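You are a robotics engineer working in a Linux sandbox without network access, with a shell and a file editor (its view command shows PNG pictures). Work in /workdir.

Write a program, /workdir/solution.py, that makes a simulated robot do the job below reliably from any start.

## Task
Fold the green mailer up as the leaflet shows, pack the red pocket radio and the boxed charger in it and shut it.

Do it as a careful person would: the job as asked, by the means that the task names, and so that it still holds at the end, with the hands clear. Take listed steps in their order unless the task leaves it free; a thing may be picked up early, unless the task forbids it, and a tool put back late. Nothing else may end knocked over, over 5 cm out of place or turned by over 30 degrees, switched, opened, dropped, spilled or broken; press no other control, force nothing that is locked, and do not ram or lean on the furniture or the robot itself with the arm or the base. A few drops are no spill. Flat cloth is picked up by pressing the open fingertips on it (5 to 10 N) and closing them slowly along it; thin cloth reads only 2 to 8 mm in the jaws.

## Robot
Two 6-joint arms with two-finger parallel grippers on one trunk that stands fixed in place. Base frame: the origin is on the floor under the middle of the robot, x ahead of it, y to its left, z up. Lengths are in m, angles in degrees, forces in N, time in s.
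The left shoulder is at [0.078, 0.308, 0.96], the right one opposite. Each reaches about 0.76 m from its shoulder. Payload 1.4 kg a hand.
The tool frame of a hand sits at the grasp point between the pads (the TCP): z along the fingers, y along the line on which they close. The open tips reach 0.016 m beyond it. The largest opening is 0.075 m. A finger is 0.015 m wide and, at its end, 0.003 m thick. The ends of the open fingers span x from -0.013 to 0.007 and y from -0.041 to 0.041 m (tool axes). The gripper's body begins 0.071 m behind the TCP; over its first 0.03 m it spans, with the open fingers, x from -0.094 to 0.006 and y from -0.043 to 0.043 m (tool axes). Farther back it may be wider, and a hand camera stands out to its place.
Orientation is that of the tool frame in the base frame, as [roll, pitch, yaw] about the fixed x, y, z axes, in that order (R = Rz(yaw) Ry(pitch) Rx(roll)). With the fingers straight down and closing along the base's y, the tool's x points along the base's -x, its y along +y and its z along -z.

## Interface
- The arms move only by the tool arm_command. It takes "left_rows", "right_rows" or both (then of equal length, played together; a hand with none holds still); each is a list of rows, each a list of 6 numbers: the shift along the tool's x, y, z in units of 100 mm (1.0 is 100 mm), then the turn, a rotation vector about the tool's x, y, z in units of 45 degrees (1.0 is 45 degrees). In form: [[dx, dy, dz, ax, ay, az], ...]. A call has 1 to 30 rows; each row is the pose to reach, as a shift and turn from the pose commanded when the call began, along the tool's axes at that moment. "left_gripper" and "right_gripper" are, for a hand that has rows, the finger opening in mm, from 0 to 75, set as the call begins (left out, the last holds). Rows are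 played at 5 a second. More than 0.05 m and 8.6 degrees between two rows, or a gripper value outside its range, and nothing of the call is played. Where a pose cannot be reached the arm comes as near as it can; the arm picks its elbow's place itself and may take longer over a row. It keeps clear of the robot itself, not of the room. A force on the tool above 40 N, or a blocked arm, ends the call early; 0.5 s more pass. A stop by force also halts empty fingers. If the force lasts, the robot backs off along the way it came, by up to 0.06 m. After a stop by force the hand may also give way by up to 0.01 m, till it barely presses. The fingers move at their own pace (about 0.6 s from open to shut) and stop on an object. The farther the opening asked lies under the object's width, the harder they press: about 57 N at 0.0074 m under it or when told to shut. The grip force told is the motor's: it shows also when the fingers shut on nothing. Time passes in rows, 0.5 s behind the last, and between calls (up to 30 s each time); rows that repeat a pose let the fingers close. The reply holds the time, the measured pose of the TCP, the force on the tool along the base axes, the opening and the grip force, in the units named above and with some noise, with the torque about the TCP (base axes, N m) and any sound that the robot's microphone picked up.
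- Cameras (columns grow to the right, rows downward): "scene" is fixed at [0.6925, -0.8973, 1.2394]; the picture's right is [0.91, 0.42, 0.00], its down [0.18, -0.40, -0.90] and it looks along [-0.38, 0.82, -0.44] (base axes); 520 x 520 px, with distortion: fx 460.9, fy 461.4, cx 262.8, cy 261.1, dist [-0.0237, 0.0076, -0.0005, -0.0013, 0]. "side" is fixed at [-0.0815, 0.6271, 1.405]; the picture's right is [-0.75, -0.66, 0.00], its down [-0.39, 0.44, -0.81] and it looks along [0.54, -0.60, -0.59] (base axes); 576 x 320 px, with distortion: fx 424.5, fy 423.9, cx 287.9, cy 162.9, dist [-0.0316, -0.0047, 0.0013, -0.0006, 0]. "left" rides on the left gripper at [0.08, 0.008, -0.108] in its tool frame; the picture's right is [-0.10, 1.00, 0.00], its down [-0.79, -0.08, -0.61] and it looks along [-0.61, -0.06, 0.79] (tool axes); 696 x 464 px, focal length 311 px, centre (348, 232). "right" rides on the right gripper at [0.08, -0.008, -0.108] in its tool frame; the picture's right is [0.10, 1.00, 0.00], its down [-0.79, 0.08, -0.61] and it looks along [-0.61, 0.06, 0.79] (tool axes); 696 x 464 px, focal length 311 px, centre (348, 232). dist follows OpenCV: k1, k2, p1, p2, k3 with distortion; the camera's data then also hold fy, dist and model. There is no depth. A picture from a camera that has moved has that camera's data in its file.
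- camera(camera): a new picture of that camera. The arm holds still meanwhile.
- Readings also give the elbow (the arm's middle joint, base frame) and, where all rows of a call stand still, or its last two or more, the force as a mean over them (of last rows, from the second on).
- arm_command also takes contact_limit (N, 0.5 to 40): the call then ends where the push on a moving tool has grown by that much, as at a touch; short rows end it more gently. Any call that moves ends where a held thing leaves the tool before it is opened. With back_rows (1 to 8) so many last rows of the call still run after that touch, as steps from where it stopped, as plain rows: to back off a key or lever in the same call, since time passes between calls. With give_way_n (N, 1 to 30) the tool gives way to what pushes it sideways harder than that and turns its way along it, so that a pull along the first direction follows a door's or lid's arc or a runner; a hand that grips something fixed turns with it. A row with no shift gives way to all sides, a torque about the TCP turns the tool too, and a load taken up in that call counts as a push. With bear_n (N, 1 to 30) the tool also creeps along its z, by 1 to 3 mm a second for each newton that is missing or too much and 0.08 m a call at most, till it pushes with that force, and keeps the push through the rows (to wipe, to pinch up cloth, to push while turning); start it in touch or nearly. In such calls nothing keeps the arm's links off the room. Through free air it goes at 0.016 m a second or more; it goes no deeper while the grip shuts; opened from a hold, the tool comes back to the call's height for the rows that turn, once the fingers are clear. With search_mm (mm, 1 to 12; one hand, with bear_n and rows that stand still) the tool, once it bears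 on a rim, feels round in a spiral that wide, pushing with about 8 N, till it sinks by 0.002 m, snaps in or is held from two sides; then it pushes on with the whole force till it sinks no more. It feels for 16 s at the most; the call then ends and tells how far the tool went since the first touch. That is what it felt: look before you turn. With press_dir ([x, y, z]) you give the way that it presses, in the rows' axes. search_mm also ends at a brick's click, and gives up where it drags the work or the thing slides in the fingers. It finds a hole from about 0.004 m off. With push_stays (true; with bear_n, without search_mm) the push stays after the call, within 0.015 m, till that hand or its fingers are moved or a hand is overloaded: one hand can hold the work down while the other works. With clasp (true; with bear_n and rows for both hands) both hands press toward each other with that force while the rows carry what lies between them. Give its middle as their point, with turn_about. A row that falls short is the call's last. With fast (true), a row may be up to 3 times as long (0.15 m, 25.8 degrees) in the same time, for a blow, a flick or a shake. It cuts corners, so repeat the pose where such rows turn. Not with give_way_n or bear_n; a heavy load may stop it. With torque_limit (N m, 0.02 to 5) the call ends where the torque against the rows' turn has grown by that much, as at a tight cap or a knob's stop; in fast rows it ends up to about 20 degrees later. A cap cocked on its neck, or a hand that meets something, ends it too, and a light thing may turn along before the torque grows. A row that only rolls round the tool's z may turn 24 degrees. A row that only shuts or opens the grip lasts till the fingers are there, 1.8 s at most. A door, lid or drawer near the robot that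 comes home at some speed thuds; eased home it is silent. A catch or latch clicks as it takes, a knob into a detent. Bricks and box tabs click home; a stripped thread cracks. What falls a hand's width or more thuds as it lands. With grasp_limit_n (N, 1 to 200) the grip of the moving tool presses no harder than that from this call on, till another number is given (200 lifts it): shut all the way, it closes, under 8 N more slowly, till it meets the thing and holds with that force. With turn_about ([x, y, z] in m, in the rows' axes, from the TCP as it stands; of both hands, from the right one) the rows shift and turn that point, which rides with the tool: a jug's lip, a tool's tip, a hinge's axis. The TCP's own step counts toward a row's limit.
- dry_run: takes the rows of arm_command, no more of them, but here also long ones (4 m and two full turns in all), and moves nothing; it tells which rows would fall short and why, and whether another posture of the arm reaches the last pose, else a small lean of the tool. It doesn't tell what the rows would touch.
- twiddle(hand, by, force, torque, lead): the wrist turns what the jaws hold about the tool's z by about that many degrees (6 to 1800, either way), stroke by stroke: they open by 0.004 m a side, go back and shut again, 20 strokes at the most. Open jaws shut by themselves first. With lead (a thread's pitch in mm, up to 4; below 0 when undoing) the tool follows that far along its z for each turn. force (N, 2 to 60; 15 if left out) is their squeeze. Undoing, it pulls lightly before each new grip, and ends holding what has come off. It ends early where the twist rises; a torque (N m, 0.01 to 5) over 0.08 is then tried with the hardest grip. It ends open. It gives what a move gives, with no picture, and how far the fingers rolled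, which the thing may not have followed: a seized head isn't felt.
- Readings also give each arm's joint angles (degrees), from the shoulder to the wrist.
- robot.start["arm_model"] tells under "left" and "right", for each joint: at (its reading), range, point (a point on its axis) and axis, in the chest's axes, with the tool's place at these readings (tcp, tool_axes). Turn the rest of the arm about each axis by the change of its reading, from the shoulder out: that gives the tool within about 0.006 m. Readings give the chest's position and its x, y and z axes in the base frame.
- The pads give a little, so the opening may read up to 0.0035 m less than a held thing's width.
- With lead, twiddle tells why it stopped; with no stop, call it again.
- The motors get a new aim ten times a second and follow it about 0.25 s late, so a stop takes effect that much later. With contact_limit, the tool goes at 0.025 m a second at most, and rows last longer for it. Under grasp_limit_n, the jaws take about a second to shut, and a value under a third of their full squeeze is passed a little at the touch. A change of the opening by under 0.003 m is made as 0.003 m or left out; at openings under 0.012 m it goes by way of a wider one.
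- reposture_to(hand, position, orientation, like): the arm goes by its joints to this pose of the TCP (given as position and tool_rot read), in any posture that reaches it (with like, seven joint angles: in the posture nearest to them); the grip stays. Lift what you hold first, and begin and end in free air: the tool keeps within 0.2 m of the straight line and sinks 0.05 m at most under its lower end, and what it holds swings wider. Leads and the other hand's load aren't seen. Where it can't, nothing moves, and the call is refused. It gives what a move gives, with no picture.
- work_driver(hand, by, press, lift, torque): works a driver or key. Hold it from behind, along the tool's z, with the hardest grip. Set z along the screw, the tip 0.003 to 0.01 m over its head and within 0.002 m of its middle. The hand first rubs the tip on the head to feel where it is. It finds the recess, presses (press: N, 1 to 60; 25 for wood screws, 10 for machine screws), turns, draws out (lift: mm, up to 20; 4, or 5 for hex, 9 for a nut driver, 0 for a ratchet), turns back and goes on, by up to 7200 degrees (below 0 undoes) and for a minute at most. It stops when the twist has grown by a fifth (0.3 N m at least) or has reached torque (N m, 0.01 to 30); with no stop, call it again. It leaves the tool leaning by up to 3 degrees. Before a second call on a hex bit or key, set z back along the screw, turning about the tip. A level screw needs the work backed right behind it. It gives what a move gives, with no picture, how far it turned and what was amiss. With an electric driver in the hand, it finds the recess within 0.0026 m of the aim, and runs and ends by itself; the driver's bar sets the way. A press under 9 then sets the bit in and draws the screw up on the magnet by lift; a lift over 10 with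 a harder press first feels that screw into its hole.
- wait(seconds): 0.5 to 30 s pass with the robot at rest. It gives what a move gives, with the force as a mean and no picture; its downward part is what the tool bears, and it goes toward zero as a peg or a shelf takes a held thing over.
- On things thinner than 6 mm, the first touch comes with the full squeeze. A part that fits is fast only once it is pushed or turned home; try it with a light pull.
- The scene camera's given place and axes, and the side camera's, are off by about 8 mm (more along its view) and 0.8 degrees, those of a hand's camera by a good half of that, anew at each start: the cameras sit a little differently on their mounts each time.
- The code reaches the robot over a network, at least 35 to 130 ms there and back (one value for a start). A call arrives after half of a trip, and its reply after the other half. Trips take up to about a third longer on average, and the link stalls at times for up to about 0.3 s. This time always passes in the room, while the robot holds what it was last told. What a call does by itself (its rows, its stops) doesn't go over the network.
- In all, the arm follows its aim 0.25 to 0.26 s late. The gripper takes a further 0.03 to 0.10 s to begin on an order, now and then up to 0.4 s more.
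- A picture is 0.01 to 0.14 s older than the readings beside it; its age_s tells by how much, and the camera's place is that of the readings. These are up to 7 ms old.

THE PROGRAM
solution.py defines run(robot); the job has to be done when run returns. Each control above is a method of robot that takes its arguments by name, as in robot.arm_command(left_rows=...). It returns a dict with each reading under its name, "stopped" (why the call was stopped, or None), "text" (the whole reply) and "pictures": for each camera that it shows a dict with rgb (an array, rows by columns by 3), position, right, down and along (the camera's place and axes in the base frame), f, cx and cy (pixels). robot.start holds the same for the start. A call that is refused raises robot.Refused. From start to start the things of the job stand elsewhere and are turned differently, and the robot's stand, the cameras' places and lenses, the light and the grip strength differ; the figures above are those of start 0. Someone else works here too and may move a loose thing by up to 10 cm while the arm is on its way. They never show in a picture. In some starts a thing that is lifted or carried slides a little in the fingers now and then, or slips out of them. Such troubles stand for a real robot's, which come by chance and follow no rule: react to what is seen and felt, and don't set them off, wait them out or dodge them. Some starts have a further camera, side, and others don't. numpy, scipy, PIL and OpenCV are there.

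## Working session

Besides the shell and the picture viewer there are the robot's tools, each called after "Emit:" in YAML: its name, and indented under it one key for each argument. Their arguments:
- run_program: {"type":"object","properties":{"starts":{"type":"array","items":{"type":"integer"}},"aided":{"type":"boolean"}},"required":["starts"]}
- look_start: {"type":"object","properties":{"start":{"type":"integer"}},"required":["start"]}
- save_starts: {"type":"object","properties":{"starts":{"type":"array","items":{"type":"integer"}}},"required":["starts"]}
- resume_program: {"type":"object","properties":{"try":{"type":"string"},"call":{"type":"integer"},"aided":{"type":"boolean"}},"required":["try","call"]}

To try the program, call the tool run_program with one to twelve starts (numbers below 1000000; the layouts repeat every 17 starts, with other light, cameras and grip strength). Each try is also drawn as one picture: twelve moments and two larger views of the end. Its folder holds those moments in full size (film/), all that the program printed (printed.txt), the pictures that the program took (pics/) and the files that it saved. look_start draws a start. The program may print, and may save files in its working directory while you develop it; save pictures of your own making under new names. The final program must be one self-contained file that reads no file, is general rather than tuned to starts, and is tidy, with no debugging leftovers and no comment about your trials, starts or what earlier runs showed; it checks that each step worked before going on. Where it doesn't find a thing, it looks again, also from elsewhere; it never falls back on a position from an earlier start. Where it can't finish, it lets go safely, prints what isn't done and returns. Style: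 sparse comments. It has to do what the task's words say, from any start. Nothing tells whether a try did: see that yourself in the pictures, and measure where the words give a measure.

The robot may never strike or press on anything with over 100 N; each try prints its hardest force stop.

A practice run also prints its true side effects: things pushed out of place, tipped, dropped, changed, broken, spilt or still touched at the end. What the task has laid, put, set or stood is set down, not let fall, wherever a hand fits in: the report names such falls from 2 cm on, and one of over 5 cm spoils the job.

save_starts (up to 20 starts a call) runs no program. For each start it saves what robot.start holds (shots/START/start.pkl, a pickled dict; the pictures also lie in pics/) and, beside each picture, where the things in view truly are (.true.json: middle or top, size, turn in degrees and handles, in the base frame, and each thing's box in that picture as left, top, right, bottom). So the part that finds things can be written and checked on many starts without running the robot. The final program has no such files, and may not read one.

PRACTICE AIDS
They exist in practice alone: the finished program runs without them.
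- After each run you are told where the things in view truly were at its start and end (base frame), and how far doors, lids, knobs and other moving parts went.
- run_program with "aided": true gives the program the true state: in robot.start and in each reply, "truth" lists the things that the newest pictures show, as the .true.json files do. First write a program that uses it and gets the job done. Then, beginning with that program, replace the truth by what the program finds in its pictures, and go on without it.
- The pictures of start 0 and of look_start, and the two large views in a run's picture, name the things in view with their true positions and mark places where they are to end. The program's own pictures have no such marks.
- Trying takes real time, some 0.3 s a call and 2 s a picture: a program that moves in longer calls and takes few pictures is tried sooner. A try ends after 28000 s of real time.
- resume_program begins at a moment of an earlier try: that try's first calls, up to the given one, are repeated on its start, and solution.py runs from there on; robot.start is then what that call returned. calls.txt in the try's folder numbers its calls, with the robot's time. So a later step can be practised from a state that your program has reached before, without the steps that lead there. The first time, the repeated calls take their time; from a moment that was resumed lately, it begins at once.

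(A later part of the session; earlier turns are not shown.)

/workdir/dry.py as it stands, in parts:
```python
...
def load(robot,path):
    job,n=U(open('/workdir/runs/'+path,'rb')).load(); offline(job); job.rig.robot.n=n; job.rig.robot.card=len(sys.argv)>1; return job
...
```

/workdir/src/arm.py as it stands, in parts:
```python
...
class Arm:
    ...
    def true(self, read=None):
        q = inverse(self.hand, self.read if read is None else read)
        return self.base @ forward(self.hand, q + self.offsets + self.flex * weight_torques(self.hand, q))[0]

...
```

```bash
cd /workdir && cat src/kin.py src/card.py src/arm.py
```

```text
import cv2
import numpy as np
from scipy.ndimage import map_coordinates
from scipy.optimize import least_squares
from scipy.spatial.transform import Rotation as Rot

HANDS = ('left', 'right')
SIDE = {'left': 1.0, 'right': -1.0}
UP = np.array([0.0, 0.0, 1.0])
TABLE = 0.74
JOINT_RANGE = np.array([[-148, 173], [-88, 118], [2, 175], [-88, 88], [2, 178], [-118, 118]], float)


def vec(*a):
    return np.array(a, float)


def mm(*a):
    return np.array(a, float) / 1000


def unit(v):
    return np.asarray(v, float) / np.linalg.norm(v)


def turn(axis, deg):
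    return cv2.Rodrigues(unit(axis) * np.radians(deg))[0]


def pose(R=None, p=None):
    T = np.eye(4)
    if R is not None:
        T[:3, :3] = R
    if p is not None:
        T[:3, 3] = p
    return T


def inv(T):
    return pose(T[:3, :3].T, -T[:3, :3].T @ T[:3, 3])


def apply(T, pts):
    return np.asarray(pts, float) @ T[:3, :3].T + T[:3, 3]


def about(point, axis, deg):
    R = turn(axis, deg)
    return pose(R, np.asarray(point, float) - R @ point)


def nudge(x):
    """Pose of a rotation vector in degrees and a shift in millimetres."""
    return pose(cv2.Rodrigues(np.radians(x[:3]))[0], np.asarray(x[3:]) / 1000)


def on_table(x, y, yaw):
    return pose(turn(UP, yaw), (x, y, TABLE))


def heading(deg):
    return vec(np.cos(np.radians(deg)), np.sin(np.radians(deg)), 0)


def slanted(toward, tilt, camera):
    """Tool axes: fingers tilted from straight down toward one heading, the camera on the side of another."""
    z = np.sin(np.radians(tilt)) * heading(toward) - np.cos(np.radians(tilt)) * UP
    x = turn(np.cross(heading(toward), UP), tilt) @ heading(camera)
    return np.c_[x, np.cross(z, x), z]


def wrap(deg):
    return (deg + 180.0) % 360.0 - 180.0


def yaw_of(T):
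    return np.degrees(np.arctan2(T[1, 0], T[0, 0]))


def rotvec(R):
    return Rot.from_matrix(R[:3, :3]).as_rotvec()


def blend(A, B, s):
    R = A[:3, :3] @ Rot.from_rotvec(s * rotvec(A[:3, :3].T @ B[:3, :3])).as_matrix()
    return pose(R, A[:3, 3] + s * (B[:3, 3] - A[:3, 3]))


def gap(A, B):
    return np.linalg.norm(A[:3, 3] - B[:3, 3]), np.degrees(np.linalg.norm(rotvec(A[:3, :3].T @ B[:3, :3])))


def joint_lines(hand):
    s = SIDE[hand]
    y, z = 0.3 * s, 0.96
    return [(vec(0.06, y, z), vec(0, 0, -s)), (vec(0.08, y, z), vec(0, 1, 0)),
            (vec(0.08, y, z + 0.264), vec(0, 1, 0)), (vec(0.325, y, z + 0.324), vec(0, 1, 0)),
            (vec(0.399, y, z + 0.324), vec(0, 0, s)), (vec(0.399, y, z + 0.324), vec(-s, 0, 0))]


HOME = vec(0, 0, 90, 0, 90, 0)
TOOL_HOME = np.array([[0.0, 0, 1], [0, 1, 0], [-1, 0, 0]])


def forward(hand, q):
    """Tool pose and the joints' lines for six joint angles."""
    T, lines = np.eye(4), []
    for (p, a), d in zip(joint_lines(hand), np.asarray(q) - HOME):
        lines.append((apply(T, p), T[:3, :3] @ a))
        T = T @ about(p, a, d)
    return T @ pose(TOOL_HOME, vec(0.5653, 0.3 * SIDE[hand], 1.24)), lines


def inverse(hand, T):
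    """Joint angles for a tool pose (elbow up), or None where it is too far."""
    s = SIDE[hand]
    w = apply(T, vec(-0.044, 0, -0.1663)) - vec(0.06, 0.3 * s, 0.96)
    bearing = np.arctan2(w[1], w[0])
    c, n = np.cos(bearing), np.sin(bearing)
    R = np.array([[c, n, 0], [-n, c, 0], [0, 0, 1]]) @ T[:3, :3]
    swing = np.arcsin(np.clip(R[1, 2], -1, 1))
    pitch = np.arctan2(-R[2, 2], R[0, 2])
    r = np.hypot(w[0], w[1]) - 0.02 - 0.074 * np.cos(pitch)
    h = w[2] + 0.074 * np.sin(pitch)
    a, b, d = 0.264, np.hypot(0.245, 0.06), np.hypot(r, h)
    if not abs(a - b) + 0.01 < d < a + b:
        return None
    q2 = np.arctan2(r, h) - np.arccos((a * a + d * d - b * b) / (2 * a * d))
    q3 = np.pi - np.arccos((a * a + b * b - d * d) / (2 * a * b)) + np.arctan2(0.06, 0.245)
    q4 = pitch - q2 - q3 + np.pi / 2
    y5 = vec(-np.sin(swing) * np.cos(pitch), np.cos(swing), np.sin(swing) * np.sin(pitch))
    roll = np.arctan2(R[:, 0] @ y5, R[:, 1] @ y5)
    return np.degrees([-s * bearing, q2, q3, q4, np.pi / 2 + s * swing, -s * roll])


def margin(hand, T):
    """Degrees left to the nearest joint limit; below zero where the pose can't be reached."""
    q = inverse(hand, T)
    if q is None:
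        return -50.0
    stretch = q[2] - 26.0
    return min(np.min(q - JOINT_RANGE[:, 0]), np.min(JOINT_RANGE[:, 1] - q), stretch)


CARD = 2.7


def mirrored(half):
    return half + [(-x, y) for x, y in half[::-1]]


def panel_table():
    """The flat blank in mm (x right, y toward the lid): parent, point and axis of the crease, outline."""
    panels = {
        'base': (None, None, None, mirrored([(93.2, -51.4), (93.2, 51.4)])),
        'front': ('base', (0, -51.4), (-1, 0), mirrored([(5, -100), (9, -104), (10.5, -109.4), (90, -109.4), (90, -51.4)])),
        'back': ('base', (0, 51.4), (1, 0), mirrored([(90, 51.4), (90, 109.3)])),
        'lid': ('back', (0, 109.3), (1, 0), mirrored([(82, 109.3), (82, 201.5), (83, 209.3)])),
        'tuck': ('lid', (0, 209.3), (1, 0), mirrored([(78, 209.3), (78, 238), (76, 249), (70, 256.5), (62, 260.3)]))}
    ear = [(90, 54.3), (133, 54.3), (137.3, 58.5), (137.3, 91.5), (112, 106), (90, 107)]
    wing = [(82, 111.5), (90, 113), (100, 117), (108, 123), (118, 134.5), (131.5, 152), (131.5, 185), (82, 201.5)]
    for side, s in (('right', 1), ('left', -1)):
        for name, parent, crease, outline in (
                ('front ear', 'front', 90, [(x, -y) for x, y in ear]), ('back ear', 'back', 90, ear),
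                ('outer', 'base', 93.2, [(93.2, -52.5), (151.3, -52.5), (151.3, 52.5), (93.2, 52.5)]),
                ('top', side + ' outer', 151.3, [(151.3, -48.7), (158.1, -48.7), (158.1, 48.7), (151.3, 48.7)]),
                ('inner', side + ' top', 158.1, [(158.1, -48.5), (214, -45.8), (214, 45.8), (158.1, 48.5)]),
                ('wing', 'lid', 82, wing)):
            panels[f'{side} {name}'] = (parent, (s * crease, 0), (0, -s), [(s * x, y) for x, y in outline])
    return panels


PANELS = panel_table()


def outline_of(name):
    """Anticlockwise corners in metres."""
    pts = np.array(PANELS[name][3], float) / 1000
    return pts if cv2.contourArea(pts.astype(np.float32), True) > 0 else pts[::-1]


def rim_of(name):
    """Points along a panel's edges, with their outward normals."""
    pts, normals, corners = [], [], outline_of(name)
    for a, b in zip(corners, np.roll(corners, -1, 0)):
        length = np.linalg.norm(b - a)
        if length > 0.008:
            t = (b - a) / length
            for s in np.linspace(0.003, length - 0.003, max(2, int(length / 0.004))):
                pts.append([*(a + s * t), 0])
                normals.append([t[1], -t[0], 0])
    return np.reshape(pts, (-1, 3)), np.reshape(normals, (-1, 3))


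CORNERS = {name: np.c_[outline_of(name), np.zeros(len(PANELS[name][3]))] for name in PANELS}
RIMS = {name: rim_of(name) for name in PANELS}


class Mailer:
    """Where the mailer lies and how far each crease is folded."""

    def __init__(self, place, folds=None):
        self.place = place
        self.folds = dict.fromkeys(PANELS, 0.0) | (folds or {})

    def changed(self, folds=None, place=None):
        return Mailer(self.place if place is None else place, self.folds | (folds or {}))

    def frames(self):
        """For each panel, the pose that takes its flat middle plane to where it is."""
        out = {}
        for name, (parent, point, axis, _) in PANELS.items():
            if parent is None:
                out[name] = self.place @ pose(p=mm(0, 0, CARD / 2))
            elif self.folds[name]:
                out[name] = out[parent] @ about(mm(*point, 0), (*axis, 0), self.folds[name])
            else:
                out[name] = out[parent]
        return out

    def corners(self):
        return [apply(T, CORNERS[name]) for name, T in self.frames().items()]


TIP = mm(1, 0, 16)
STIFFNESS = np.radians(vec(78, 78, 78, 15, 15, 15))
FLEX = vec(0.03, 0.04, 0.05, 0.35, 0.45, 0.1)
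FRICTION_LAG = vec(0.1, 0.3, 0.3, 0.2, 0.2, 0.2)


class Trouble(Exception):
    pass


def weight_torques(hand, q):
    T, lines = forward(hand, q)
    p = [point for point, _ in lines]
    masses = [(0.8, (p[1] + p[2]) / 2, 1), (0.4, p[2], 1), (0.6, (p[2] + p[3]) / 2, 2), (0.4, p[3], 2),
              (0.4, p[4], 3), (0.9, apply(T, mm(-40, 0, -90)), 5)]
    out = np.zeros(6)
    for j, (point, axis) in enumerate(lines):
        lever = sum(m * (c - point) for m, c, last in masses if last >= j)
        out[j] = 9.8 * (lever[0] * axis[1] - lever[1] * axis[0])
    return out


def camera_pose(picture):
    u, _, vt = np.linalg.svd(np.c_[picture['right'], picture['down'], picture['along']])
    return pose(u @ vt, picture['position'])


def tool_pose(reply, hand):
    return pose(Rot.from_euler('xyz', reply[hand + '_tool_rot'], degrees=True).as_matrix(), reply[hand + '_position'])


class Arm:
    """Translates between the poses that the motors read and the true ones."""

    def __init__(self, hand, start):
        self.hand = hand
        self.offsets, self.flex, self.base = np.zeros(6), FLEX.copy(), np.eye(4)
        self.drift = np.zeros(6)
        self.sent = self.wanted = self.read = tool_pose(start, hand)
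        self.stated_mount = inv(self.read) @ camera_pose(start['pictures'][hand])
        self.mount = self.stated_mount
        self.opening = 75.0

    def true(self, read=None):
        q = inverse(self.hand, self.read if read is None else read)
        return self.base @ forward(self.hand, q + self.offsets + self.flex * weight_torques(self.hand, q))[0]

    def reading_for(self, T):
        q = inverse(self.hand, inv(self.base) @ T)
        if q is None:
            raise Trouble(f'the {self.hand} hand cannot reach so far')
        q = q - self.offsets
        return forward(self.hand, q - self.flex * weight_torques(self.hand, q))[0]

    def slack(self, T):
        try:
            return margin(self.hand, self.reading_for(T))
        except Trouble:
            return -50.0

    def pushing(self, T, force, point=TIP):
        """The aim that makes the soft arm exert a force with the tool at T."""
        q = inverse(self.hand, inv(self.base) @ T)
        if q is None:
            raise Trouble(f'the {self.hand} hand cannot reach so far')
        tool, lines = forward(self.hand, q)
        torques = np.array([np.cross(axis, apply(tool, point) - c) @ force for c, axis in lines])
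        return self.base @ forward(self.hand, q + torques * (1 / STIFFNESS + FLEX))[0]

    def ahead_of_friction(self, before, after):
        """The command that brings the readings to a pose in spite of the joints' friction."""
        q0, q1 = inverse(self.hand, before), inverse(self.hand, after)
        if q0 is None or q1 is None:
            raise Trouble(f'the {self.hand} hand cannot reach so far')
        self.drift = np.clip(self.drift + 2.0 * (q1 - q0), -FRICTION_LAG, FRICTION_LAG)
        return forward(self.hand, q1 + self.drift)[0]


class Rig:
    def __init__(self, robot):
        self.robot, self.reply = robot, robot.start
        self.arms = {hand: Arm(hand, robot.start) for hand in HANDS}

    def take(self, reply):
        self.reply = reply
        for hand, arm in self.arms.items():
            arm.read = tool_pose(reply, hand)

    def settle(self, hand):
        """Make the pose that the controller holds a known one."""
        arm = self.arms[hand]
        angles = Rot.from_matrix(arm.read[:3, :3]).as_euler('xyz', degrees=True)
        arm.sent = arm.wanted = arm.read
        arm.drift = np.zeros(6)
        self.take(self.robot.reposture_to(hand=hand, position=arm.read[:3, 3].tolist(), orientation=angles.tolist(),
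                                          like=list(self.reply[hand + '_joint angles'])))

    def move(self, paths, grips=None, speed=0.03, spin=6.5, rest=0, **options):
        """Lead the hands through lists of true poses, in step; tells whether they got to the end."""
        grips = grips or {}
        paths = {hand: [path] if isinstance(path, np.ndarray) else list(path) for hand, path in paths.items()}
        count = max([len(path) for path in paths.values()], default=1)
        legs = {}
        for hand in sorted({*paths, *grips}):
            arm = self.arms[hand]
            stops = [arm.wanted] + [arm.reading_for(T) for T in paths.get(hand, [])]
            legs[hand] = stops + stops[-1:] * (count + 1 - len(stops))
        rows = {hand: [] for hand in legs}
        for i in range(count):
            size = np.max([gap(stops[i], stops[i + 1]) for stops in legs.values()], 0)
            n = max(1, int(np.ceil(max(size[0] / speed, size[1] / spin) - 1e-6)))
            for hand, stops in legs.items():
                rows[hand] += [blend(stops[i], stops[i + 1], (k + 1) / n) for k in range(n)]
        for hand in rows:
            rows[hand] += rows[hand][-1:] * rest
        for i in range(0, len(next(iter(rows.values()))), 30):
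            if not self.play({hand: r[i:i + 30] for hand, r in rows.items()}, grips, options):
                return False
        return True

    def play(self, rows, grips, options):
        call, sent = {}, {}
        for hand, poses in rows.items():
            arm = self.arms[hand]
            commands = [arm.ahead_of_friction(a, b) for a, b in zip([arm.wanted] + poses, poses)]
            steps = [inv(arm.sent) @ T for T in commands]
            call[hand + '_rows'] = [[*(10 * T[:3, 3]), *(np.degrees(rotvec(T)) / 45)] for T in steps]
            sent[hand] = commands[-1]
            if hand in grips:
                call[hand + '_gripper'] = arm.opening = float(grips[hand])
        self.take(self.robot.arm_command(**call, **options))
        for hand, T in sent.items():
            arm = self.arms[hand]
            arm.sent, arm.wanted = (arm.read, arm.read) if self.reply['stopped'] else (T, rows[hand][-1])
        return not self.reply['stopped']

    def look(self, camera):
        picture = self.robot.camera(camera=camera)['pictures'][camera]
        view = View(picture, camera)
        if camera in self.arms:
            view.tool = view.pose @ inv(self.arms[camera].stated_mount)
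            self.locate(view)
        return view

    def locate(self, view):
        arm = self.arms[view.camera]
        view.pose = arm.true(view.tool) @ arm.mount
```

```bash
cd /workdir && cat src/see.py src/calib.py
```

```text
class View:
    """A picture with its camera."""

    def __init__(self, picture, camera):
        self.camera, self.pose, self.tool = camera, camera_pose(picture), None
        self.rgb = np.ascontiguousarray(picture['rgb'], np.uint8)
        self.focal = vec(picture['f'], picture.get('fy', picture['f']))
        self.centre = vec(picture['cx'], picture['cy']) - 0.5
        self.dist = picture.get('dist')
        r, g, b = cv2.split(cv2.GaussianBlur(self.rgb.astype(np.float32), (0, 0), 0.8))
        self.tint = g - r
        self.green = (g - np.maximum(r, b) > 0.2 * g + 3) & (g > 22)
        self.plain = (g - r < 0.1 * g) & (r > 75)

    def project(self, pts, camera=None):
        q = apply(inv(self.pose if camera is None else camera), pts)
        xy = q[..., :2] / np.maximum(q[..., 2:], 0.005)
        if self.dist is not None:
            k1, k2, p1, p2, k3 = self.dist
            x, y = xy[..., 0], xy[..., 1]
            r2 = np.minimum(x * x + y * y, 1.5)
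            k = 1 + r2 * (k1 + r2 * (k2 + r2 * k3))
            xy = np.stack([x * k + 2 * p1 * x * y + p2 * (r2 + 2 * x * x),
                           y * k + p1 * (r2 + 2 * y * y) + 2 * p2 * x * y], -1)
        return np.clip(xy * self.focal + self.centre, -9000, 9000)

    def sample(self, image, uv, outside=0.0):
        return map_coordinates(np.asarray(image, np.float32), [uv[..., 1], uv[..., 0]], order=1, cval=outside)

    def faces(self, mailer):
        """For each panel, the pose of the face that the camera sees."""
        out = {}
        for name, T in mailer.frames().items():
            facing = np.sign((self.pose[:3, 3] - T[:3, 3]) @ T[:3, 2])
            out[name] = T @ pose(p=mm(0, 0, facing * CARD / 2))
        return out

    def silhouette(self, mailer):
        mask = np.zeros(self.green.shape, np.uint8)
        for name, T in self.faces(mailer).items():
            pts = clipped(apply(T, CORNERS[name]), self.pose)
            if len(pts) > 2:
                cv2.fillPoly(mask, [np.round(self.project(pts) * 8).astype(np.int32)], 1, shift=3)
        return mask

    def edges(self, mailer, reach):
        """Matches of the mailer's outline with the picture's green edges, sought up to reach pixels away."""
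        mask = cv2.morphologyEx(self.silhouette(mailer), cv2.MORPH_CLOSE, np.ones((7, 7), np.uint8))
        frames = mailer.frames()
        names, local, uv, tangent, outward = [], [], [], [], []
        for name, T in self.faces(mailer).items():
            pts, normals = RIMS[name]
            ahead = apply(inv(self.pose) @ T, pts)[:, 2] > 0.03
            pts, normals = pts[ahead], normals[ahead]
            here = self.project(apply(T, pts))
            names += [name] * len(pts)
            local.append(apply(inv(frames[name]) @ T, pts))
            uv.append(here)
            tangent.append(self.project(apply(T, pts + 0.001 * np.cross(UP, normals))) - here)
            outward.append(self.project(apply(T, pts + 0.001 * normals)) - here)
        local, uv, tangent, outward = map(np.vstack, (local, uv, tangent, outward))
        normal = tangent[:, ::-1] * (1, -1) / (np.linalg.norm(tangent, axis=1)[:, None] + 1e-9)
        normal *= np.sign((normal * outward).sum(1))[:, None]
        rim = (self.sample(mask, uv + 2.5 * normal, 1) < 0.1) & (self.sample(mask, uv - 2.5 * normal) > 0.9)
        names, local, uv, normal = np.array(names)[rim], local[rim], uv[rim], normal[rim]
        steps = np.arange(-reach - 5, reach + 5.1, 0.5)
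        line = uv[:, None] + normal[:, None] * steps[:, None]
        tint = self.sample(self.tint, line, np.nan)
        drop = np.nan_to_num(tint[:, 8:-12] - tint[:, 12:-8])
        drop *= self.sample(self.plain, line[:, 20:]) * self.sample(self.green, line[:, 4:-16]) > 0.5
        best = np.clip((drop * (1 - 0.3 * (steps[10:-10] / reach) ** 2)).argmax(1), 1, drop.shape[1] - 2)
        a, b, c = (drop[np.arange(len(best)), best + k] for k in (-1, 0, 1))
        shift = steps[10:-10][best] + np.clip(0.25 * (a - c) / np.minimum(a - 2 * b + c, -1e-3), -0.5, 0.5)
        ok = (b > 9) & (np.abs(shift) < reach - 0.3)
        return Edges(self, names[ok], local[ok], (uv + normal * shift[:, None])[ok], normal[ok])


class Edges:
    def __init__(self, view, names, local, uv, normal):
        self.view, self.names, self.local, self.uv, self.normal = view, names, local, uv, normal
        self.groups = {name: names == name for name in set(names)}

    def points(self, frames):
        pts = np.zeros_like(self.local)
        for name, group in self.groups.items():
            pts[group] = apply(frames[name], self.local[group])
        return pts

    def misses(self, pts, camera=None):
        return ((self.view.project(pts, camera) - self.uv) * self.normal).sum(1)


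def clipped(pts, camera):
    """The part of a polygon that lies before the camera."""
    depth = (pts - camera[:3, 3]) @ camera[:3, 2] - 0.02
    if depth.min() > 0:
        return pts
    out = []
    for a, b, da, db in zip(pts, np.roll(pts, -1, 0), depth, np.roll(depth, -1)):
        if da > 0:
            out.append(a)
        if da * db < 0:
            out.append(a + (b - a) * da / (da - db))
    return np.array(out)


CELL = 0.005
GRID = np.stack(np.meshgrid(np.arange(-0.1, 1.05, CELL), np.arange(-0.8, 0.8, CELL), [TABLE], indexing='ij'), -1)[:, :, 0]


def from_above(view, image, height=0.0):
    pts = GRID + height * UP
    ahead = (pts - view.pose[:3, 3]) @ view.pose[:3, 2] > 0.6 * np.linalg.norm(pts - view.pose[:3, 3], axis=-1)
    return view.sample(image, view.project(pts)) * ahead


def find_blank(views):
    """Rough place of the flat blank, and the share of it that was seen."""
    evidence = np.mean([from_above(v, v.green.astype(np.float32) - v.plain) for v in views], 0).astype(np.float32)
    best, half = (-np.inf,), 56
    for yaw in range(0, 360, 4):
        shape = np.zeros((2 * half + 1, 2 * half + 1), np.float32)
        for pts in Mailer(pose(turn(UP, yaw))).corners():
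            cv2.fillPoly(shape, [np.round((pts[:, 1::-1] / CELL + half) * 8).astype(np.int32)], 1.0, shift=3)
        padded = cv2.copyMakeBorder(evidence, half, half, half, half, cv2.BORDER_CONSTANT)
        score = cv2.matchTemplate(padded, cv2.GaussianBlur(shape, (0, 0), 1.5), cv2.TM_CCORR) / shape.sum()
        i, j = np.unravel_index(score.argmax(), score.shape)
        best = max(best, (score[i, j], *GRID[i, j, :2], yaw))
    return on_table(*best[1:]), best[0]


def register(view, mailer, reaches=(40, 25, 15, 8, 5, 3, 3)):
    """Move the view's camera till the mailer fits the picture; gives the weights of that pose, or None."""
    start = view.pose
    for reach in reaches:
        edges = view.edges(mailer, reach)
        if len(edges.uv) < 60:
            break
        pts = edges.points(mailer.frames())
        fit = least_squares(lambda x: np.r_[edges.misses(pts, view.pose @ nudge(x[:6])) + x[6], reach * x[6] / 2],
                            np.zeros(7), loss='cauchy', f_scale=max(0.7, reach / 6), x_scale=[1, 1, 1, 4, 4, 4, 1], ftol=1e-4)
        view.pose = view.pose @ nudge(fit.x[:6])
    else:
        if np.sum(np.abs(fit.fun) < 1) > 100 and np.median(np.abs(fit.fun)) < 0.7:
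            spread = 2.5 * np.linalg.inv(fit.jac.T @ fit.jac)[:6, :6] + np.diag(vec(0.08, 0.08, 0.08, 0.3, 0.3, 0.3) ** 2)
            return np.linalg.cholesky(np.linalg.inv(spread)).T
    view.pose = start
    return None


FINGER_CORNERS = np.array([mm(6.8, 39, 14.5), mm(6.8, -39, 14.5)])


def finger_corners(views, mount):
    """Pixels of the two open fingertips: they alone are dark in every picture."""
    bright = cv2.GaussianBlur(np.max([v.rgb[..., 1] for v in views], 0).astype(np.float32), (0, 0), 0.6)
    found = []
    for u, v in np.round(views[0].project(FINGER_CORNERS, mount)).astype(int):
        patch = cv2.resize(bright[v - 35:v + 55, u - 45:u + 45], None, fx=4, fy=4, interpolation=cv2.INTER_CUBIC)
        finger, behind = np.percentile(patch[-60:], 12), np.percentile(patch[:140], 25)
        _, labels = cv2.connectedComponents((patch < (finger + behind) / 2).astype(np.uint8))
        bottom = labels[-1][labels[-1] > 0]
        if not len(bottom):
            return None
        rows, cols = np.nonzero(labels == np.bincount(bottom).argmax())
        top, middle = rows.min(), cols[rows < rows.min() + 7].mean()
        if top < 20:
            return None
        found.append([u - 45 + (middle + 0.5) / 4 - 0.5, v - 35 + top / 4 - 0.5])
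    return np.array(found)


def refine(mailer, views, creases=(), reaches=(24, 12, 6, 3, 3)):
    """Fit the mailer's place and the named creases to the pictures' edges."""
    def tried(x):
        return mailer.changed({name: mailer.folds[name] + d for name, d in zip(creases, x[3:])},
                              mailer.place @ nudge((0, 0, x[0], x[1], x[2], 0)))

    def misses(x):
        frames = tried(x).frames()
        return np.concatenate([e.misses(e.points(frames)) for e in found] + [x * 0.02 * reach])

    for reach in reaches:
        found = [view.edges(mailer, reach) for view in views]
        fit = least_squares(misses, np.zeros(3 + len(creases)), loss='cauchy', f_scale=max(1.0, reach / 5), ftol=1e-3)
        mailer = tried(fit.x)
    return mailer, int(np.sum(np.abs(fit.fun) < 1.5))


HAND_HULL = np.array([(x, s * y, z) for s in (1, -1) for x, y, z in (
    (0, 41, 16), (-80, 60, -60), (6, 60, -60), (-94, 60, -100), (6, 60, -100), (105, 30, -95), (105, 30, -140),
    (-80, 35, -200), (-10, 35, -200))]) / 1000
PARKED = {hand: pose(slanted(0, 10, 180), (0.27, 0.43 * SIDE[hand], 0.93)) for hand in HANDS}


def viewing(target, R, distance):
    """Tool pose whose camera has the target just beyond the fingertips."""
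    return pose(R, target - R @ (distance * unit((-0.48, 0, 0.87)) + mm(80, 0, -108)))


def aloft(T):
    """Whether the hand is well above the near part of the table and clear of the robot's beam."""
    x, _, z = apply(T, HAND_HULL).T
    return z.min() > TABLE + 0.08 and np.all((x > 0.16) | (z > 0.98)) and np.all(x < 0.4 + 0.5 * (z - TABLE))


def varied_views(arm, target, count, known):
    """Safe poses that show the target, with joint angles as unlike each other and the known ones as can be."""
    rng, s, pool = np.random.default_rng(len(known)), SIDE[arm.hand], []
    for _ in range(1500):
        R = slanted(s * rng.uniform(-170, 60), rng.uniform(0, 55), 180 + s * rng.uniform(-140, 50))
        T = viewing(target + rng.uniform(-0.05, 0.05, 3) * (1, 1, 0), R, rng.uniform(0.24, 0.42))
        if (R @ unit((-0.48, 0, 0.87)))[2] < -0.68 and s * apply(T, HAND_HULL)[:, 1].min() > -0.3 and aloft(T) \
                and margin(arm.hand, T) > 6:
            pool.append((inverse(arm.hand, T), T))
    chosen, known, last = [], list(known) or [inverse(arm.hand, PARKED[arm.hand])], PARKED[arm.hand]
    while pool and len(chosen) < count:
        spread = [min(np.linalg.norm((q - k) * (1.5, 1.5, 1.5, 1, 1, 0.6)) for k in known) for q, _ in pool]
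        q, T = pool.pop(int(np.argmax(spread)))
        way = [blend(A, T, t) for A in (last, PARKED[arm.hand]) for t in np.linspace(0.1, 0.9, 7)]
        if all(aloft(W) and margin(arm.hand, W) > 2 for W in way):
            chosen.append(T)
            known.append(q)
            last = T
    return chosen


class Calibration:
    """Finds the arms' and hand cameras' errors from pictures of the flat blank."""
    DOUBT = vec(1.2, 1, 1, 3, 3, 3, 0.3, 0.6, 0.05, 8, 4, 2.5, 0.5, 0.5, 0.5, 4, 4, 4, 0.1, 0.1)

    def __init__(self, rig):
        self.rig, self.places, self.sights, self.corners = rig, [], [], {}
        self.errors = np.zeros((2, len(self.DOUBT)))
        self.views = []

    def survey(self, place, count):
        """Take pictures of the blank where it lies now; gives its exact place."""
        self.places.append(place)
        self.views = []
        for hand, arm in self.rig.arms.items():
            known = [s[1] for s in self.sights if s[0] == hand]
            good = 0
            for T in varied_views(arm, apply(place, mm(0, 50, 0)), 2 * count, known):
                self.rig.move({hand: T}, {hand: 75}, speed=0.042, spin=7.5, rest=2)
                good += self.add(self.rig.look(hand))
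                if good == count:
                    break
            self.rig.move({hand: PARKED[hand]}, speed=0.042, spin=7.5)
            if good + len(known) < 3:
                raise Trouble(f'the {hand} camera did not get a clear view of the blank')
            if hand not in self.corners:
                own = [v for v in self.views if v.camera == hand]
                self.corners[hand] = (own[0], finger_corners(own, arm.stated_mount))
        self.solve()
        for view in self.views:
            self.rig.locate(view)
        return self.places[-1]

    def add(self, view):
        self.views.append(view)
        place = self.places[-1]
        weights = register(view, Mailer(place))
        if weights is None:
            place = find_blank([view])[0]
            weights = register(view, Mailer(place))
        if weights is None:
            return False
        q = inverse(view.camera, view.tool)
        self.sights.append((view.camera, q, weight_torques(view.camera, q), len(self.places) - 1,
                            inv(view.pose) @ place, weights))
        return True

    def solve(self):
        def unpack(x):
            errors = x[:self.errors.size].reshape(2, -1)
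            moved = [P @ nudge((0, 0, d[0], d[1], d[2], 0)) for P, d in zip(self.places, x[errors.size:].reshape(-1, 3))]
            for arm, e in zip(self.rig.arms.values(), errors):
                shoulder = pose(p=joint_lines(arm.hand)[0][0])
                arm.offsets, arm.base = e[:6], shoulder @ nudge(e[6:12]) @ inv(shoulder)
                arm.mount = arm.stated_mount @ nudge(e[12:18])
                arm.flex = FLEX + vec(0, 0, 0, e[18], e[19], 0)
            return errors, moved

        def misses(x):
            errors, places = unpack(x)
            out = [(errors / self.DOUBT).ravel()]
            for hand, q, torques, epoch, seen, weights in self.sights:
                arm = self.rig.arms[hand]
                D = seen @ inv(places[epoch]) @ arm.base @ forward(hand, q + arm.offsets + arm.flex * torques)[0] @ arm.mount
                out.append(weights @ np.r_[np.degrees(cv2.Rodrigues(D[:3, :3])[0].ravel()), 1000 * D[:3, 3]])
            for hand, (view, uv) in self.corners.items():
                if uv is not None:
                    out.append((view.project(FINGER_CORNERS, self.rig.arms[hand].mount) - uv).ravel() / 0.4)
            return np.concatenate(out)

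        x = np.r_[self.errors.ravel(), np.zeros(3 * len(self.places))]
        x = least_squares(misses, x, max_nfev=6).x
        self.fit = least_squares(misses, x, loss='soft_l1', f_scale=2.0, max_nfev=8)
        self.errors, self.places = unpack(self.fit.x)
```

```bash
cd /workdir && cat src/job.py src/devx.py src/x2.py dry.py lib.py build.sh
```

```text
def bearing_from(hand, point):
    return np.degrees(np.arctan2(point[1] - 0.3 * SIDE[hand], point[0] - 0.06))


def with_tip(R, point, tip=TIP):
    return pose(R, point - R @ tip)


def raised(T, height):
    return pose(p=height * UP) @ T


def pad(opening, side):
    """End of one finger's pad, in tool axes."""
    return mm(1, side * opening / 2, 16)


class Job:
    def __init__(self, robot):
        self.rig = Rig(robot)
        self.arms = self.rig.arms
        self.mailer = None

    def at(self, R, x, y, z, tip=TIP):
        """Tool pose from axes and a fingertip's place (mm) in the mailer's frame."""
        return self.mailer.place @ with_tip(R, mm(x, y, z), tip)

    def leaning(self, hand, R, point, force, tip=TIP):
        return self.arms[hand].pushing(self.at(R, *point, tip), self.mailer.place[:3, :3] @ force, tip)

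    def tip_at(self, hand, tip=TIP):
        return 1000 * apply(inv(self.mailer.place) @ self.arms[hand].true(), tip)

    def pin(self, hand, R, x, y, force=12.0, opening=0, above=90):
        """Hold the card down on the table."""
        self.rig.move({hand: self.at(R, x, y, above)}, {hand: opening})
        self.rig.move({hand: [self.at(R, x, y, 10), self.at(R, x, y, 3), self.at(R, x, y, 0),
                              self.leaning(hand, R, (x, y, CARD), -force * UP)]}, speed=0.02, spin=4, rest=1)

    def unpin(self, hand, height=0.08):
        T = self.arms[hand].true()
        self.rig.move({hand: [T, raised(T, 0.008), raised(T, height)]}, speed=0.02, spin=4)

    def slide(self, goal, spots, force=6.0):
        """Drag the blank to a goal under two fingertips."""
        middle = pose(p=np.mean(list(spots.values()), 0))
        way = [blend(self.mailer.place @ middle, goal @ middle, s) @ inv(middle) for s in np.linspace(0, 1, 9)]
        down, along, ends = {}, {}, {}
        for hand, spot in spots.items():
            arm, track = self.arms[hand], np.array([apply(P, spot + mm(0, 0, 2)) for P in way])
            toward = bearing_from(hand, track[4])
            poses = [with_tip(slanted(toward, 24, toward + 180), p) for p in track]
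            drags = [d / (np.linalg.norm(d) + 0.0005) for d in np.gradient(track, axis=0)]
            down[hand] = [raised(poses[0], h) for h in (0.08, 0.01, 0.002, -0.001)] + [arm.pushing(poses[0], -force * UP)]
            along[hand] = [arm.pushing(T, force * (0.55 * drag - UP)) for T, drag in zip(poses, drags)]
            ends[hand] = track[-1] + 0.005 * drags[-1]
        self.rig.move({hand: path[0] for hand, path in down.items()}, dict.fromkeys(spots, 0))
        self.rig.move({hand: path[1:] for hand, path in down.items()}, speed=0.02, spin=4, rest=1)
        self.rig.move(along, speed=0.02, spin=4, rest=1)
        short = {hand: np.clip((end - apply(self.arms[hand].true(), TIP)) * (1, 1, 0), -0.025, 0.025) for hand, end in ends.items()}
        self.rig.move({hand: pose(p=short[hand]) @ along[hand][-1] for hand in spots}, speed=0.01, rest=1)
        ends = {hand: self.arms[hand].true() for hand in spots}
        self.rig.move({hand: [T, raised(T, 0.008), raised(T, 0.09)] for hand, T in ends.items()}, speed=0.02, spin=4)
        self.mailer = self.mailer.changed(place=goal)

    def raise_edge(self, hand, R, tip, crease, edge, angle, force=6.0):
        """Press a pad against a flat flap's edge and swing the flap up by that grip; points in mm."""
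        inward = unit(crease - edge)
        press = lambda point, push: self.leaning(hand, R, point, push, tip)
        start = edge - 7 * inward
        self.rig.move({hand: press(start + 30 * UP, 0 * UP)})
        self.rig.move({hand: [press(start + 5 * UP, 0 * UP), press(start, -1.5 * UP)]}, speed=0.015, rest=1)
        floor = self.tip_at(hand, tip)[2]
        for push in (2.0, 3.2, 4.4, 5.5, force, force):
            here = self.tip_at(hand, tip)
            here[2] = floor
            self.rig.move({hand: press(here + inward, push * inward - 2 * UP)}, speed=0.005, rest=1)
            tips(self, 'catch', hand, tip)
        here = self.tip_at(hand, tip)
        reach = (crease - here) @ inward
        arc = []
        for a in np.radians(np.linspace(angle / 4, angle, 4)):
            out, rise = UP * np.sin(a) - inward * np.cos(a), UP * np.cos(a) + inward * np.sin(a)
            arc.append(press(here + reach * (inward + out), 1.5 * rise - force * out))
        self.rig.move({hand: arc}, rest=1)


# ---------------- development only
import os, pickle, time, sys, types
def pickles():
    if __name__ != '__main__':
        m = types.ModuleType(__name__); m.__dict__.update(globals()); sys.modules[__name__] = m
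np.set_printoptions(suppress=True, precision=1, linewidth=200)
class Spy:
    def __init__(s, robot):
        pickles(); s.r = robot; s.start = robot.start; s.Refused = robot.Refused; s.n = 0; s.truth = {}; s.log = []; s.note(robot.start); s.fresh = []
    def note(s, r):
        s.fresh = r.get('truth') or []
        for t in s.fresh: s.truth[t['name'].replace('green mailer ', '')] = t
    def __getattr__(s, name):
        if name.startswith('__'): raise AttributeError(name)
        f = getattr(s.r, name)
        def call(**kw):
            r = f(**kw); s.n += 1
            if name == 'camera': s.note(r)
            if r.get('stopped'): print(f'  #{s.n} STOP', r['stopped'][:100])
            for l in r['text'].split('\n'):
                if any(w in l for w in ('sound', 'hear', 'short', 'near', 'click')): print(f'  #{s.n}', l[:150])
            return r
        return call
def show(rig, tag=''):
    o = []
    for t in rig.robot.fresh:
        n = t['name']
        if n == 'green mailer': o.append(f"M{t['centre']} y{t['yaw']} t{t['tilt']}")
        elif 'moves' in t and abs(t['now']) > 0.6: o.append(''.join(w[0] for w in n.split()[2:]) + (n.split()[2][1] if len(n.split()) == 3 else '') + f"={t['now']:.0f}")
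    print(f'  #{rig.robot.n}', tag, ' '.join(o))
def peek(rig, tag='', cam='scene'):
    v = rig.look(cam); show(rig, tag); return v
def save(job, name):
    spy = job.rig.robot; job.rig.robot = None; rep = job.rig.reply; job.rig.reply = {k: v for k, v in rep.items() if k != 'pictures'}
    pickle.dump((job, spy.n), open(f'ck_{name}.pkl', 'wb')); job.rig.robot = spy
    print(f'CK {name} call {spy.n}')
def load(robot, path):
    pickles()
    job, n = pickle.load(open('/workdir/runs/' + path, 'rb')); job.rig.robot = Spy(robot); job.rig.robot.n = n
    return job
BALLS = np.array([(0, 0, 8, 8), (-8, 0, -20, 19), (-18, 0, -45, 27), (-55, 0, -58, 27), (-20, 0, -86, 43), (-68, 0, -86, 43), (-44, 0, -130, 36), (-44, 0, -170, 38), (-44, 0, -210, 38), (45, 0, -110, 22), (88, 0, -117, 29)]) / 1000
def cloud(w):
    P = []
    for z in np.arange(-71, -4, 6.):
        x0 = np.interp(z, [-71, -60, -20, 0, 16], [-90, -80, -29, -13, -5]); t = np.interp(z, [-60, -20, 0, 16], [26, 10, 5.5, 3])
        for s in (1, -1):
            P += [(x, s * (w / 2 + y), z) for x in np.linspace(x0, 7, 5) for y in (0, t)]
    P += [(x, y, z) for x in np.linspace(-94, 6, 7) for y in np.linspace(-43, 43, 6) for z in (-71, -86, -101)]
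    P += [(-44 + 32 * np.cos(a), 32 * np.sin(a), z) for a in np.arange(0, 6.2, .7) for z in np.arange(-110, -230, -15)]
    P += [(x, y, z) for x in (20, 40) for y in (-15, 15) for z in (-100, -125)]
    P += [(x, y, z) for x in (62, 85, 106) for y in (-24, 0, 24) for z in (-96, -118, -140)]
    return np.array(P) / 1000
def card_gap(m, pts):
    out = {}
    for n, T in m.frames().items():
        q = apply(inv(T), pts); near = np.abs(q[:, 2]) < 0.03; c = (CORNERS[n][:, :2] * 1000).astype(np.float32)
        d = [np.hypot(max(0, -cv2.pointPolygonTest(c, (float(p[0] * 1000), float(p[1] * 1000)), True)), p[2] * 1000) for p in q[near]]
        if d: out[n] = min(d) - 1.35
    return out
class Fake:
    """offline stand-in that goes where it is told, and reports tight spots"""
    Refused = RuntimeError
    def __init__(s, job):
        s.job = job; s.start = job.rig.reply; s.T = {h: job.arms[h].sent for h in HANDS}; s.n = 0; s.fresh = []; s.truth = {}
    def reply(s):
        r = dict(s.start); r['stopped'] = None
        for h in HANDS:
            r[h + '_position'] = s.T[h][:3, 3]; r[h + '_tool_rot'] = Rot.from_matrix(s.T[h][:3, :3]).as_euler('xyz', degrees=True); r[h + '_grip_width'] = s.job.arms[h].opening / 1000
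        return r
    def arm_command(s, **kw):
        s.n += 1; B = dict(s.T); worst = {}
        def low(k, v, lim):
            if v < lim: worst[k] = min(worst.get(k, 1e9), round(float(v)))
        for i in range(len(kw.get('left_rows') or kw['right_rows'])):
            true = {}
            for h in HANDS:
                a = s.job.arms[h]
                if h + '_rows' in kw:
                    r = np.array(kw[h + '_rows'][i]); T = B[h] @ pose(Rot.from_rotvec(np.radians(45 * r[3:])).as_matrix(), r[:3] / 10)
                    d, g = gap(s.T[h], T); k = 3 if kw.get('fast') else 1
                    if d > 0.05 * k or g > 8.6 * k: print('ROW TOO LONG', s.n, h, d, g)
                    s.T[h] = T; low(h[0] + 'joint', margin(h, T), 4)
                T = a.true(s.T[h]); tip = apply(T, TIP)[2] - TABLE
                if tip < 0: T = raised(T, -tip)
                true[h] = T; P = apply(T, cloud(a.opening))
                if h + '_rows' in kw:
                    if tip > -0.004: low(h[0] + 'table', (P[P[:, 2] > -1][120:, 2].min() - TABLE) * 1000, 8)
                    m = (P[:, 2] > .83) & (P[:, 2] < .94)
                    if m.any(): low(h[0] + 'beam', (P[m, 0].min() - .13) * 1000, 20)
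                    if getattr(s, 'card', 0) and tip > -0.004:
                        for n, v in card_gap(s.job.mailer, P).items(): low(h[0] + ':' + n, v, 4)
            from scipy.spatial import cKDTree
            low('hands', cKDTree(apply(true['left'], cloud(s.job.arms['left'].opening))).query(apply(true['right'], cloud(s.job.arms['right'].opening)))[0].min() * 1000, 20)
        if worst: print(f'  #{s.n}', worst)
        return s.reply()
    def wait(s, **kw): s.n += 1; return s.reply()
def offline(job):
    job.rig.robot = Fake(job); job.rig.look = lambda c: None
    return job
def tips(job, tag='', hand=None, tip=None):
    for h in ([hand] if hand else HANDS):
        t = TIP if tip is None else tip; a = job.arms[h]; Mi = inv(job.mailer.place); r = job.rig.reply
        p = job.tip_at(h, t); w = 1000 * apply(Mi @ a.true(a.wanted), t)
        print(f'  #{job.rig.robot.n} {tag} {h[0]}', p, 'lag', w - p, 'F', Mi[:3, :3] @ np.array(r.get(h + '_mean force', r[h + '_force'])), 'w', round(r[h + '_grip_width'] * 1000))
def begin(robot, count=5):
    job = Job(Spy(robot))
    for h in HANDS: job.rig.settle(h)
    job.rig.move(PARKED)
    place, share = find_blank([View(robot.start['pictures'][c], c) for c in ('scene', 'left', 'right')])
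    job.cal = Calibration(job.rig); job.mailer = Mailer(job.cal.survey(place, count))
    print('blank', job.mailer.place[:2, 3] * 1000, round(yaw_of(job.mailer.place), 1), 'rms', np.sqrt(np.mean(job.cal.fit.fun[40:] ** 2)).round(2))
    return job
def run(robot):
    job = load(robot, '017_start13/ck_A.pkl'); rig = job.rig
    goal = on_table(0.375, -0.02, 180)
    job.slide(goal, {'left': mm(20, -70, CARD), 'right': mm(-20, 130, CARD)})
    peek(rig, 'slid')
    if 'DRY' not in globals():
        job.mailer, n = refine(job.mailer, [rig.look(h) for h in HANDS], reaches=(40, 24, 12, 6, 3, 3))
        print('blank', job.mailer.place[:2, 3] * 1000, round(yaw_of(job.mailer.place), 1), n)
    save(job, 'A')
    rig.move({'right': job.at(slanted(-90, 5, 0), 0, 285, 80)}, {'right': 30})
    job.pin('left', slanted(115, 38, -65), 0, 150)
    R = slanted(-90, 5, 0); tip = pad(30, -np.sign(R[1, 1]) * -1)
    print(R, tip)
    job.raise_edge('right', R, tip, vec(0, 209.3, 0), vec(0, 260.3, 0), 40); tips(job, 'arc', 'right', tip)
    peek(rig, 'lifted', 'right')
    T = job.arms['right'].true()
    rig.move({'right': [T, job.at(R, 0, 275, 45, tip)]}); peek(rig, 'off', 'right')
    job.unpin('left'); save(job, 'tuck')
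# offline dry run of solution.py from its checkpoint
import sys
exec(open('solution.py').read())
class U(pickle.Unpickler):
    def find_class(s,m,n): return globals()[n] if m=='<run_path>' else super().find_class(m,n)
def load(robot,path):
    job,n=U(open('/workdir/runs/'+path,'rb')).load(); offline(job); job.rig.robot.n=n; job.rig.robot.card=len(sys.argv)>1; return job
def peek(*a,**k): pass
def tips(*a,**k): pass
def save(*a,**k): pass
DRY=True
run(None)
import glob,json,pickle,sys,time,os
from PIL import Image
from mont import mont
for f in ('kin','card','arm','see','calib','job','devx'): exec(open(f'/workdir/src/{f}.py').read())
np.set_printoptions(suppress=True,precision=2,linewidth=200)
def readpic(f):
    p=json.load(open(f[:-4]+'.json')); p['rgb']=np.array(Image.open(f).convert('RGB')); return p
def draw(v,mailer=None,edges=None):
    im=v.rgb.copy()
    if mailer is not None:
        for n,T in v.faces(mailer).items():
            pts=clipped(apply(T,CORNERS[n]),v.pose)
            if len(pts)>2: cv2.polylines(im,[np.round(v.project(pts)*8).astype(np.int32)],True,(255,0,255),1,cv2.LINE_AA,3)
    if edges is not None:
        for u in edges.uv: cv2.circle(im,(int(u[0]+.5),int(u[1]+.5)),1,(255,255,0),-1)
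    return Image.fromarray(im)
class U(pickle.Unpickler):
    def find_class(s,m,n): return globals()[n] if m=='<run_path>' else super().find_class(m,n)
def unp(f): return U(open(f,'rb')).load()
#!/bin/bash
cd /workdir; cat "$@" > solution.py; python3 -m py_compile solution.py
```

```bash
cd /workdir && ls runs start0/pics shots/13 shots/13/pics 2>/dev/null | head -80; cat runs/018*/printed.txt | tail -30; ls tmp | head -50
```

```text
runs:
002_start0
003_start3
004_start2
004_start3
005_start3
006_start3
007_start3
008_start3
009_start3
010_start3
011_start3
012_start3
013_start3
013_start6
014_start13
015_start13
016_start13
017_start13
018_start13

shots/13:
pics
start.pkl

shots/13/pics:
000_left.json
000_left.png
000_left.true.json
000_right.json
000_right.png
000_right.true.json
000_scene.json
000_scene.png
000_scene.true.json
000_side.json
000_side.png
000_side.true.json

start0/pics:
000_left.json
000_left.png
000_right.json
000_right.png
000_scene.json
000_scene.png
000_side.json
000_side.png
  #62 0.3 r [  0.3 133.6   4.1] lag [ 16.2  20.9 -15.8] F [ 1.1 -0.7 11.5] w 0
  #64 +2s r [  0.3 133.6   4.1] lag [ 16.2  20.9 -15.8] F [ 1.1 -1.  11.5] w 0
  #65 0.5 r [  0.2 134.1   4. ] lag [ 19.1  28.  -17.5] F [ 1.9 -2.6 11.8] w 0
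  #67 +2s r [  0.2 134.1   4. ] lag [ 19.1  28.  -17.5] F [ 1.1 -2.3 11.8] w 0
  #68 0.7 r [  0.8 134.7   3.8] lag [ 21.4  34.9 -18.9] F [ 0.9 -1.9 12.2] w 0
  #70 +2s r [  0.7 134.6   3.8] lag [ 21.4  35.  -18.9] F [ 1.3 -2.  11.9] w 0
  #71 0.9 r [  1.1 135.4   3.7] lag [ 24.   41.8 -20.1] F [ 0.4 -3.4 12.4] w 0
  #73 +2s r [  0.9 135.7   3.8] lag [ 24.2  41.5 -20.2] F [ 1.2 -3.5 12.5] w 0
  #74 1.1 r [  1.2 136.2   3.7] lag [ 26.9  48.5 -21.4] F [-0.4 -5.1 12.7] w 0
  #76 +2s r [  1.2 136.2   3.7] lag [ 26.9  48.5 -21.3] F [ 1.2 -4.4 12.3] w 0
  #77  M[0.39, -0.024, 0.742] y161.0 t0
  #80  l [ 21.1 -39.5  81.1] lag [-1.1 -0.5  1.6] F [ 1.7 -2.2 -0.1] w 0
  #80  r [-19.7 130.7  81.7] lag [-0.3 -0.7  1. ] F [-2.2 -2.3  1. ] w 0
  #81  l [ 21.8 -40.8   3.5] lag [ 11.8  -5.5 -13.5] F [ 2.1 -0.4  7.3] w 0
  #81  r [-17.6 131.7   4.8] lag [  7.5   7.9 -11. ] F [ 0.7  1.6 11.9] w 0
  #82  l [ 36.6 -33.6   4.6] lag [ 22.6  -2.5 -13.6] F [ 0.9 -1.1  2.2] w 0
  #82  r [-25.2 128.5   4.2] lag [ -8.8   1.  -11.6] F [ 3.7  1.5 13.4] w 0
  #83  l [ 37.1 -34.2  95.3] lag [-0.5  0.5 -0.8] F [-1.7  0.5 -1.7] w 0
  #83  r [-24.3 127.9  95.1] lag [-0.8  0.6 -0.9] F [-0.9 -1.8 -1. ] w 0
  #84  M[0.391, -0.021, 0.742] y163.0 t0
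a.png
b.png
cal.pkl
m.png
```

View /workdir/start0/pics/000_scene.png

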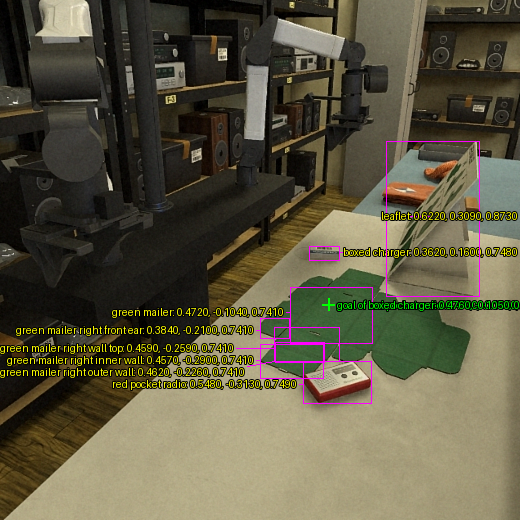

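```bash
cd /workdir && python3 -c "
import json
for t in json.load(open('shots/13/pics/000_scene.true.json')): print(t)
" | cut -c1-420; ls runs/018_start13 runs/018_start13/film; cat old/e5.py
```

```text
time_s
things
runs/018_start13:
calls.txt
film
film.png
pics
printed.txt
solution.py

runs/018_start13/film:
00_89s.png
01_96s.png
02_101s.png
03_115s.png
04_122s.png
05_132s.png
06_140s.png
07_149s.png
08_158s.png
09_174s.png
10_177s.png
11_177s.png
def run(robot):
    d = Cal(robot, 3); d.M0 = d.M()
    Rl = aim(lean(0,35), (0,-1,0)); Y=-76
    d.mv(left=d.at('left',Rl,60,Y,80), right=pose(aim(lean(0,0)), (0.35,-0.3,0.9)), lg=0, rg=30, quiet=True)
    d.mv(left=d.at('left',Rl,60,Y,10), quiet=True); d.mv(left=[d.at('left',Rl,60,Y,2),d.push('left',d.at('left',Rl,60,Y,3),(0,0,-12))], hold=3)
    d.pt['right'] = vec(-0.003,-0.0165,0.016)
    def arc(a, r, f=0, t=0):
        c,s=np.cos(np.radians(a)),np.sin(np.radians(a))
        return d.push('right',d.at('right',Rr,90+r*c,Y,q[2]+r*s),(-f*c-t*s,0,-f*s+t*c))
    for tilt,f in ((30,6),(15,6),(5,6),(15,9),(45,8)):
        print('tilt',tilt,f)
        Rr = aim(lean(180,tilt), (0,-1,0))
        q = catch(d,'right',Rr,(137.3,Y,0),(-1,0,0),f); r0=q[0]-90
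        d.mv(right=[arc(a,r0,f,1) for a in (10,20,30,40)], hold=1); d.pic('right',f'arc')
        if d.truth['right front ear']['now']>15: break
        d.mv(right=arc(40,70),quiet=True)
    else: return
    d.mv(right=arc(38,65), hold=3); d.pic('right','off')
    d.r.wait(seconds=10); d.pic('right','10s')
    d.mv(left=[d.at('left',Rl,60,Y,3),d.at('left',Rl,60,Y,10),d.at('left',Rl,20,Y,10),d.at('left',Rl,20,Y,2),d.push('left',d.at('left',Rl,20,Y,3),(0,0,-12))],quiet=True)
    d.pt['right'] = vec(-0.003,0,0.016); Rr = aim(lean(180,45), (0,-1,0))
    d.mv(right=arc(20,65),rg=0,quiet=True)
    for top in (60,90,120,150):
        d.mv(right=[arc(20,60),arc(3,55),arc(3,35)],quiet=True)
        d.mv(right=[arc(a,35) for a in np.arange(10,top+1,10)],hold=3); d.pic('right',f'arc{top}')
        d.mv(right=[arc(a,35) for a in np.arange(top,9,-10)]+[arc(5,60)],hold=3,quiet=True); d.pic('right',f'off')
        d.r.wait(seconds=10); d.pic('right','10s')
    d.r.wait(seconds=30); d.pic('right','40s'); d.pic('scene','40s')
```

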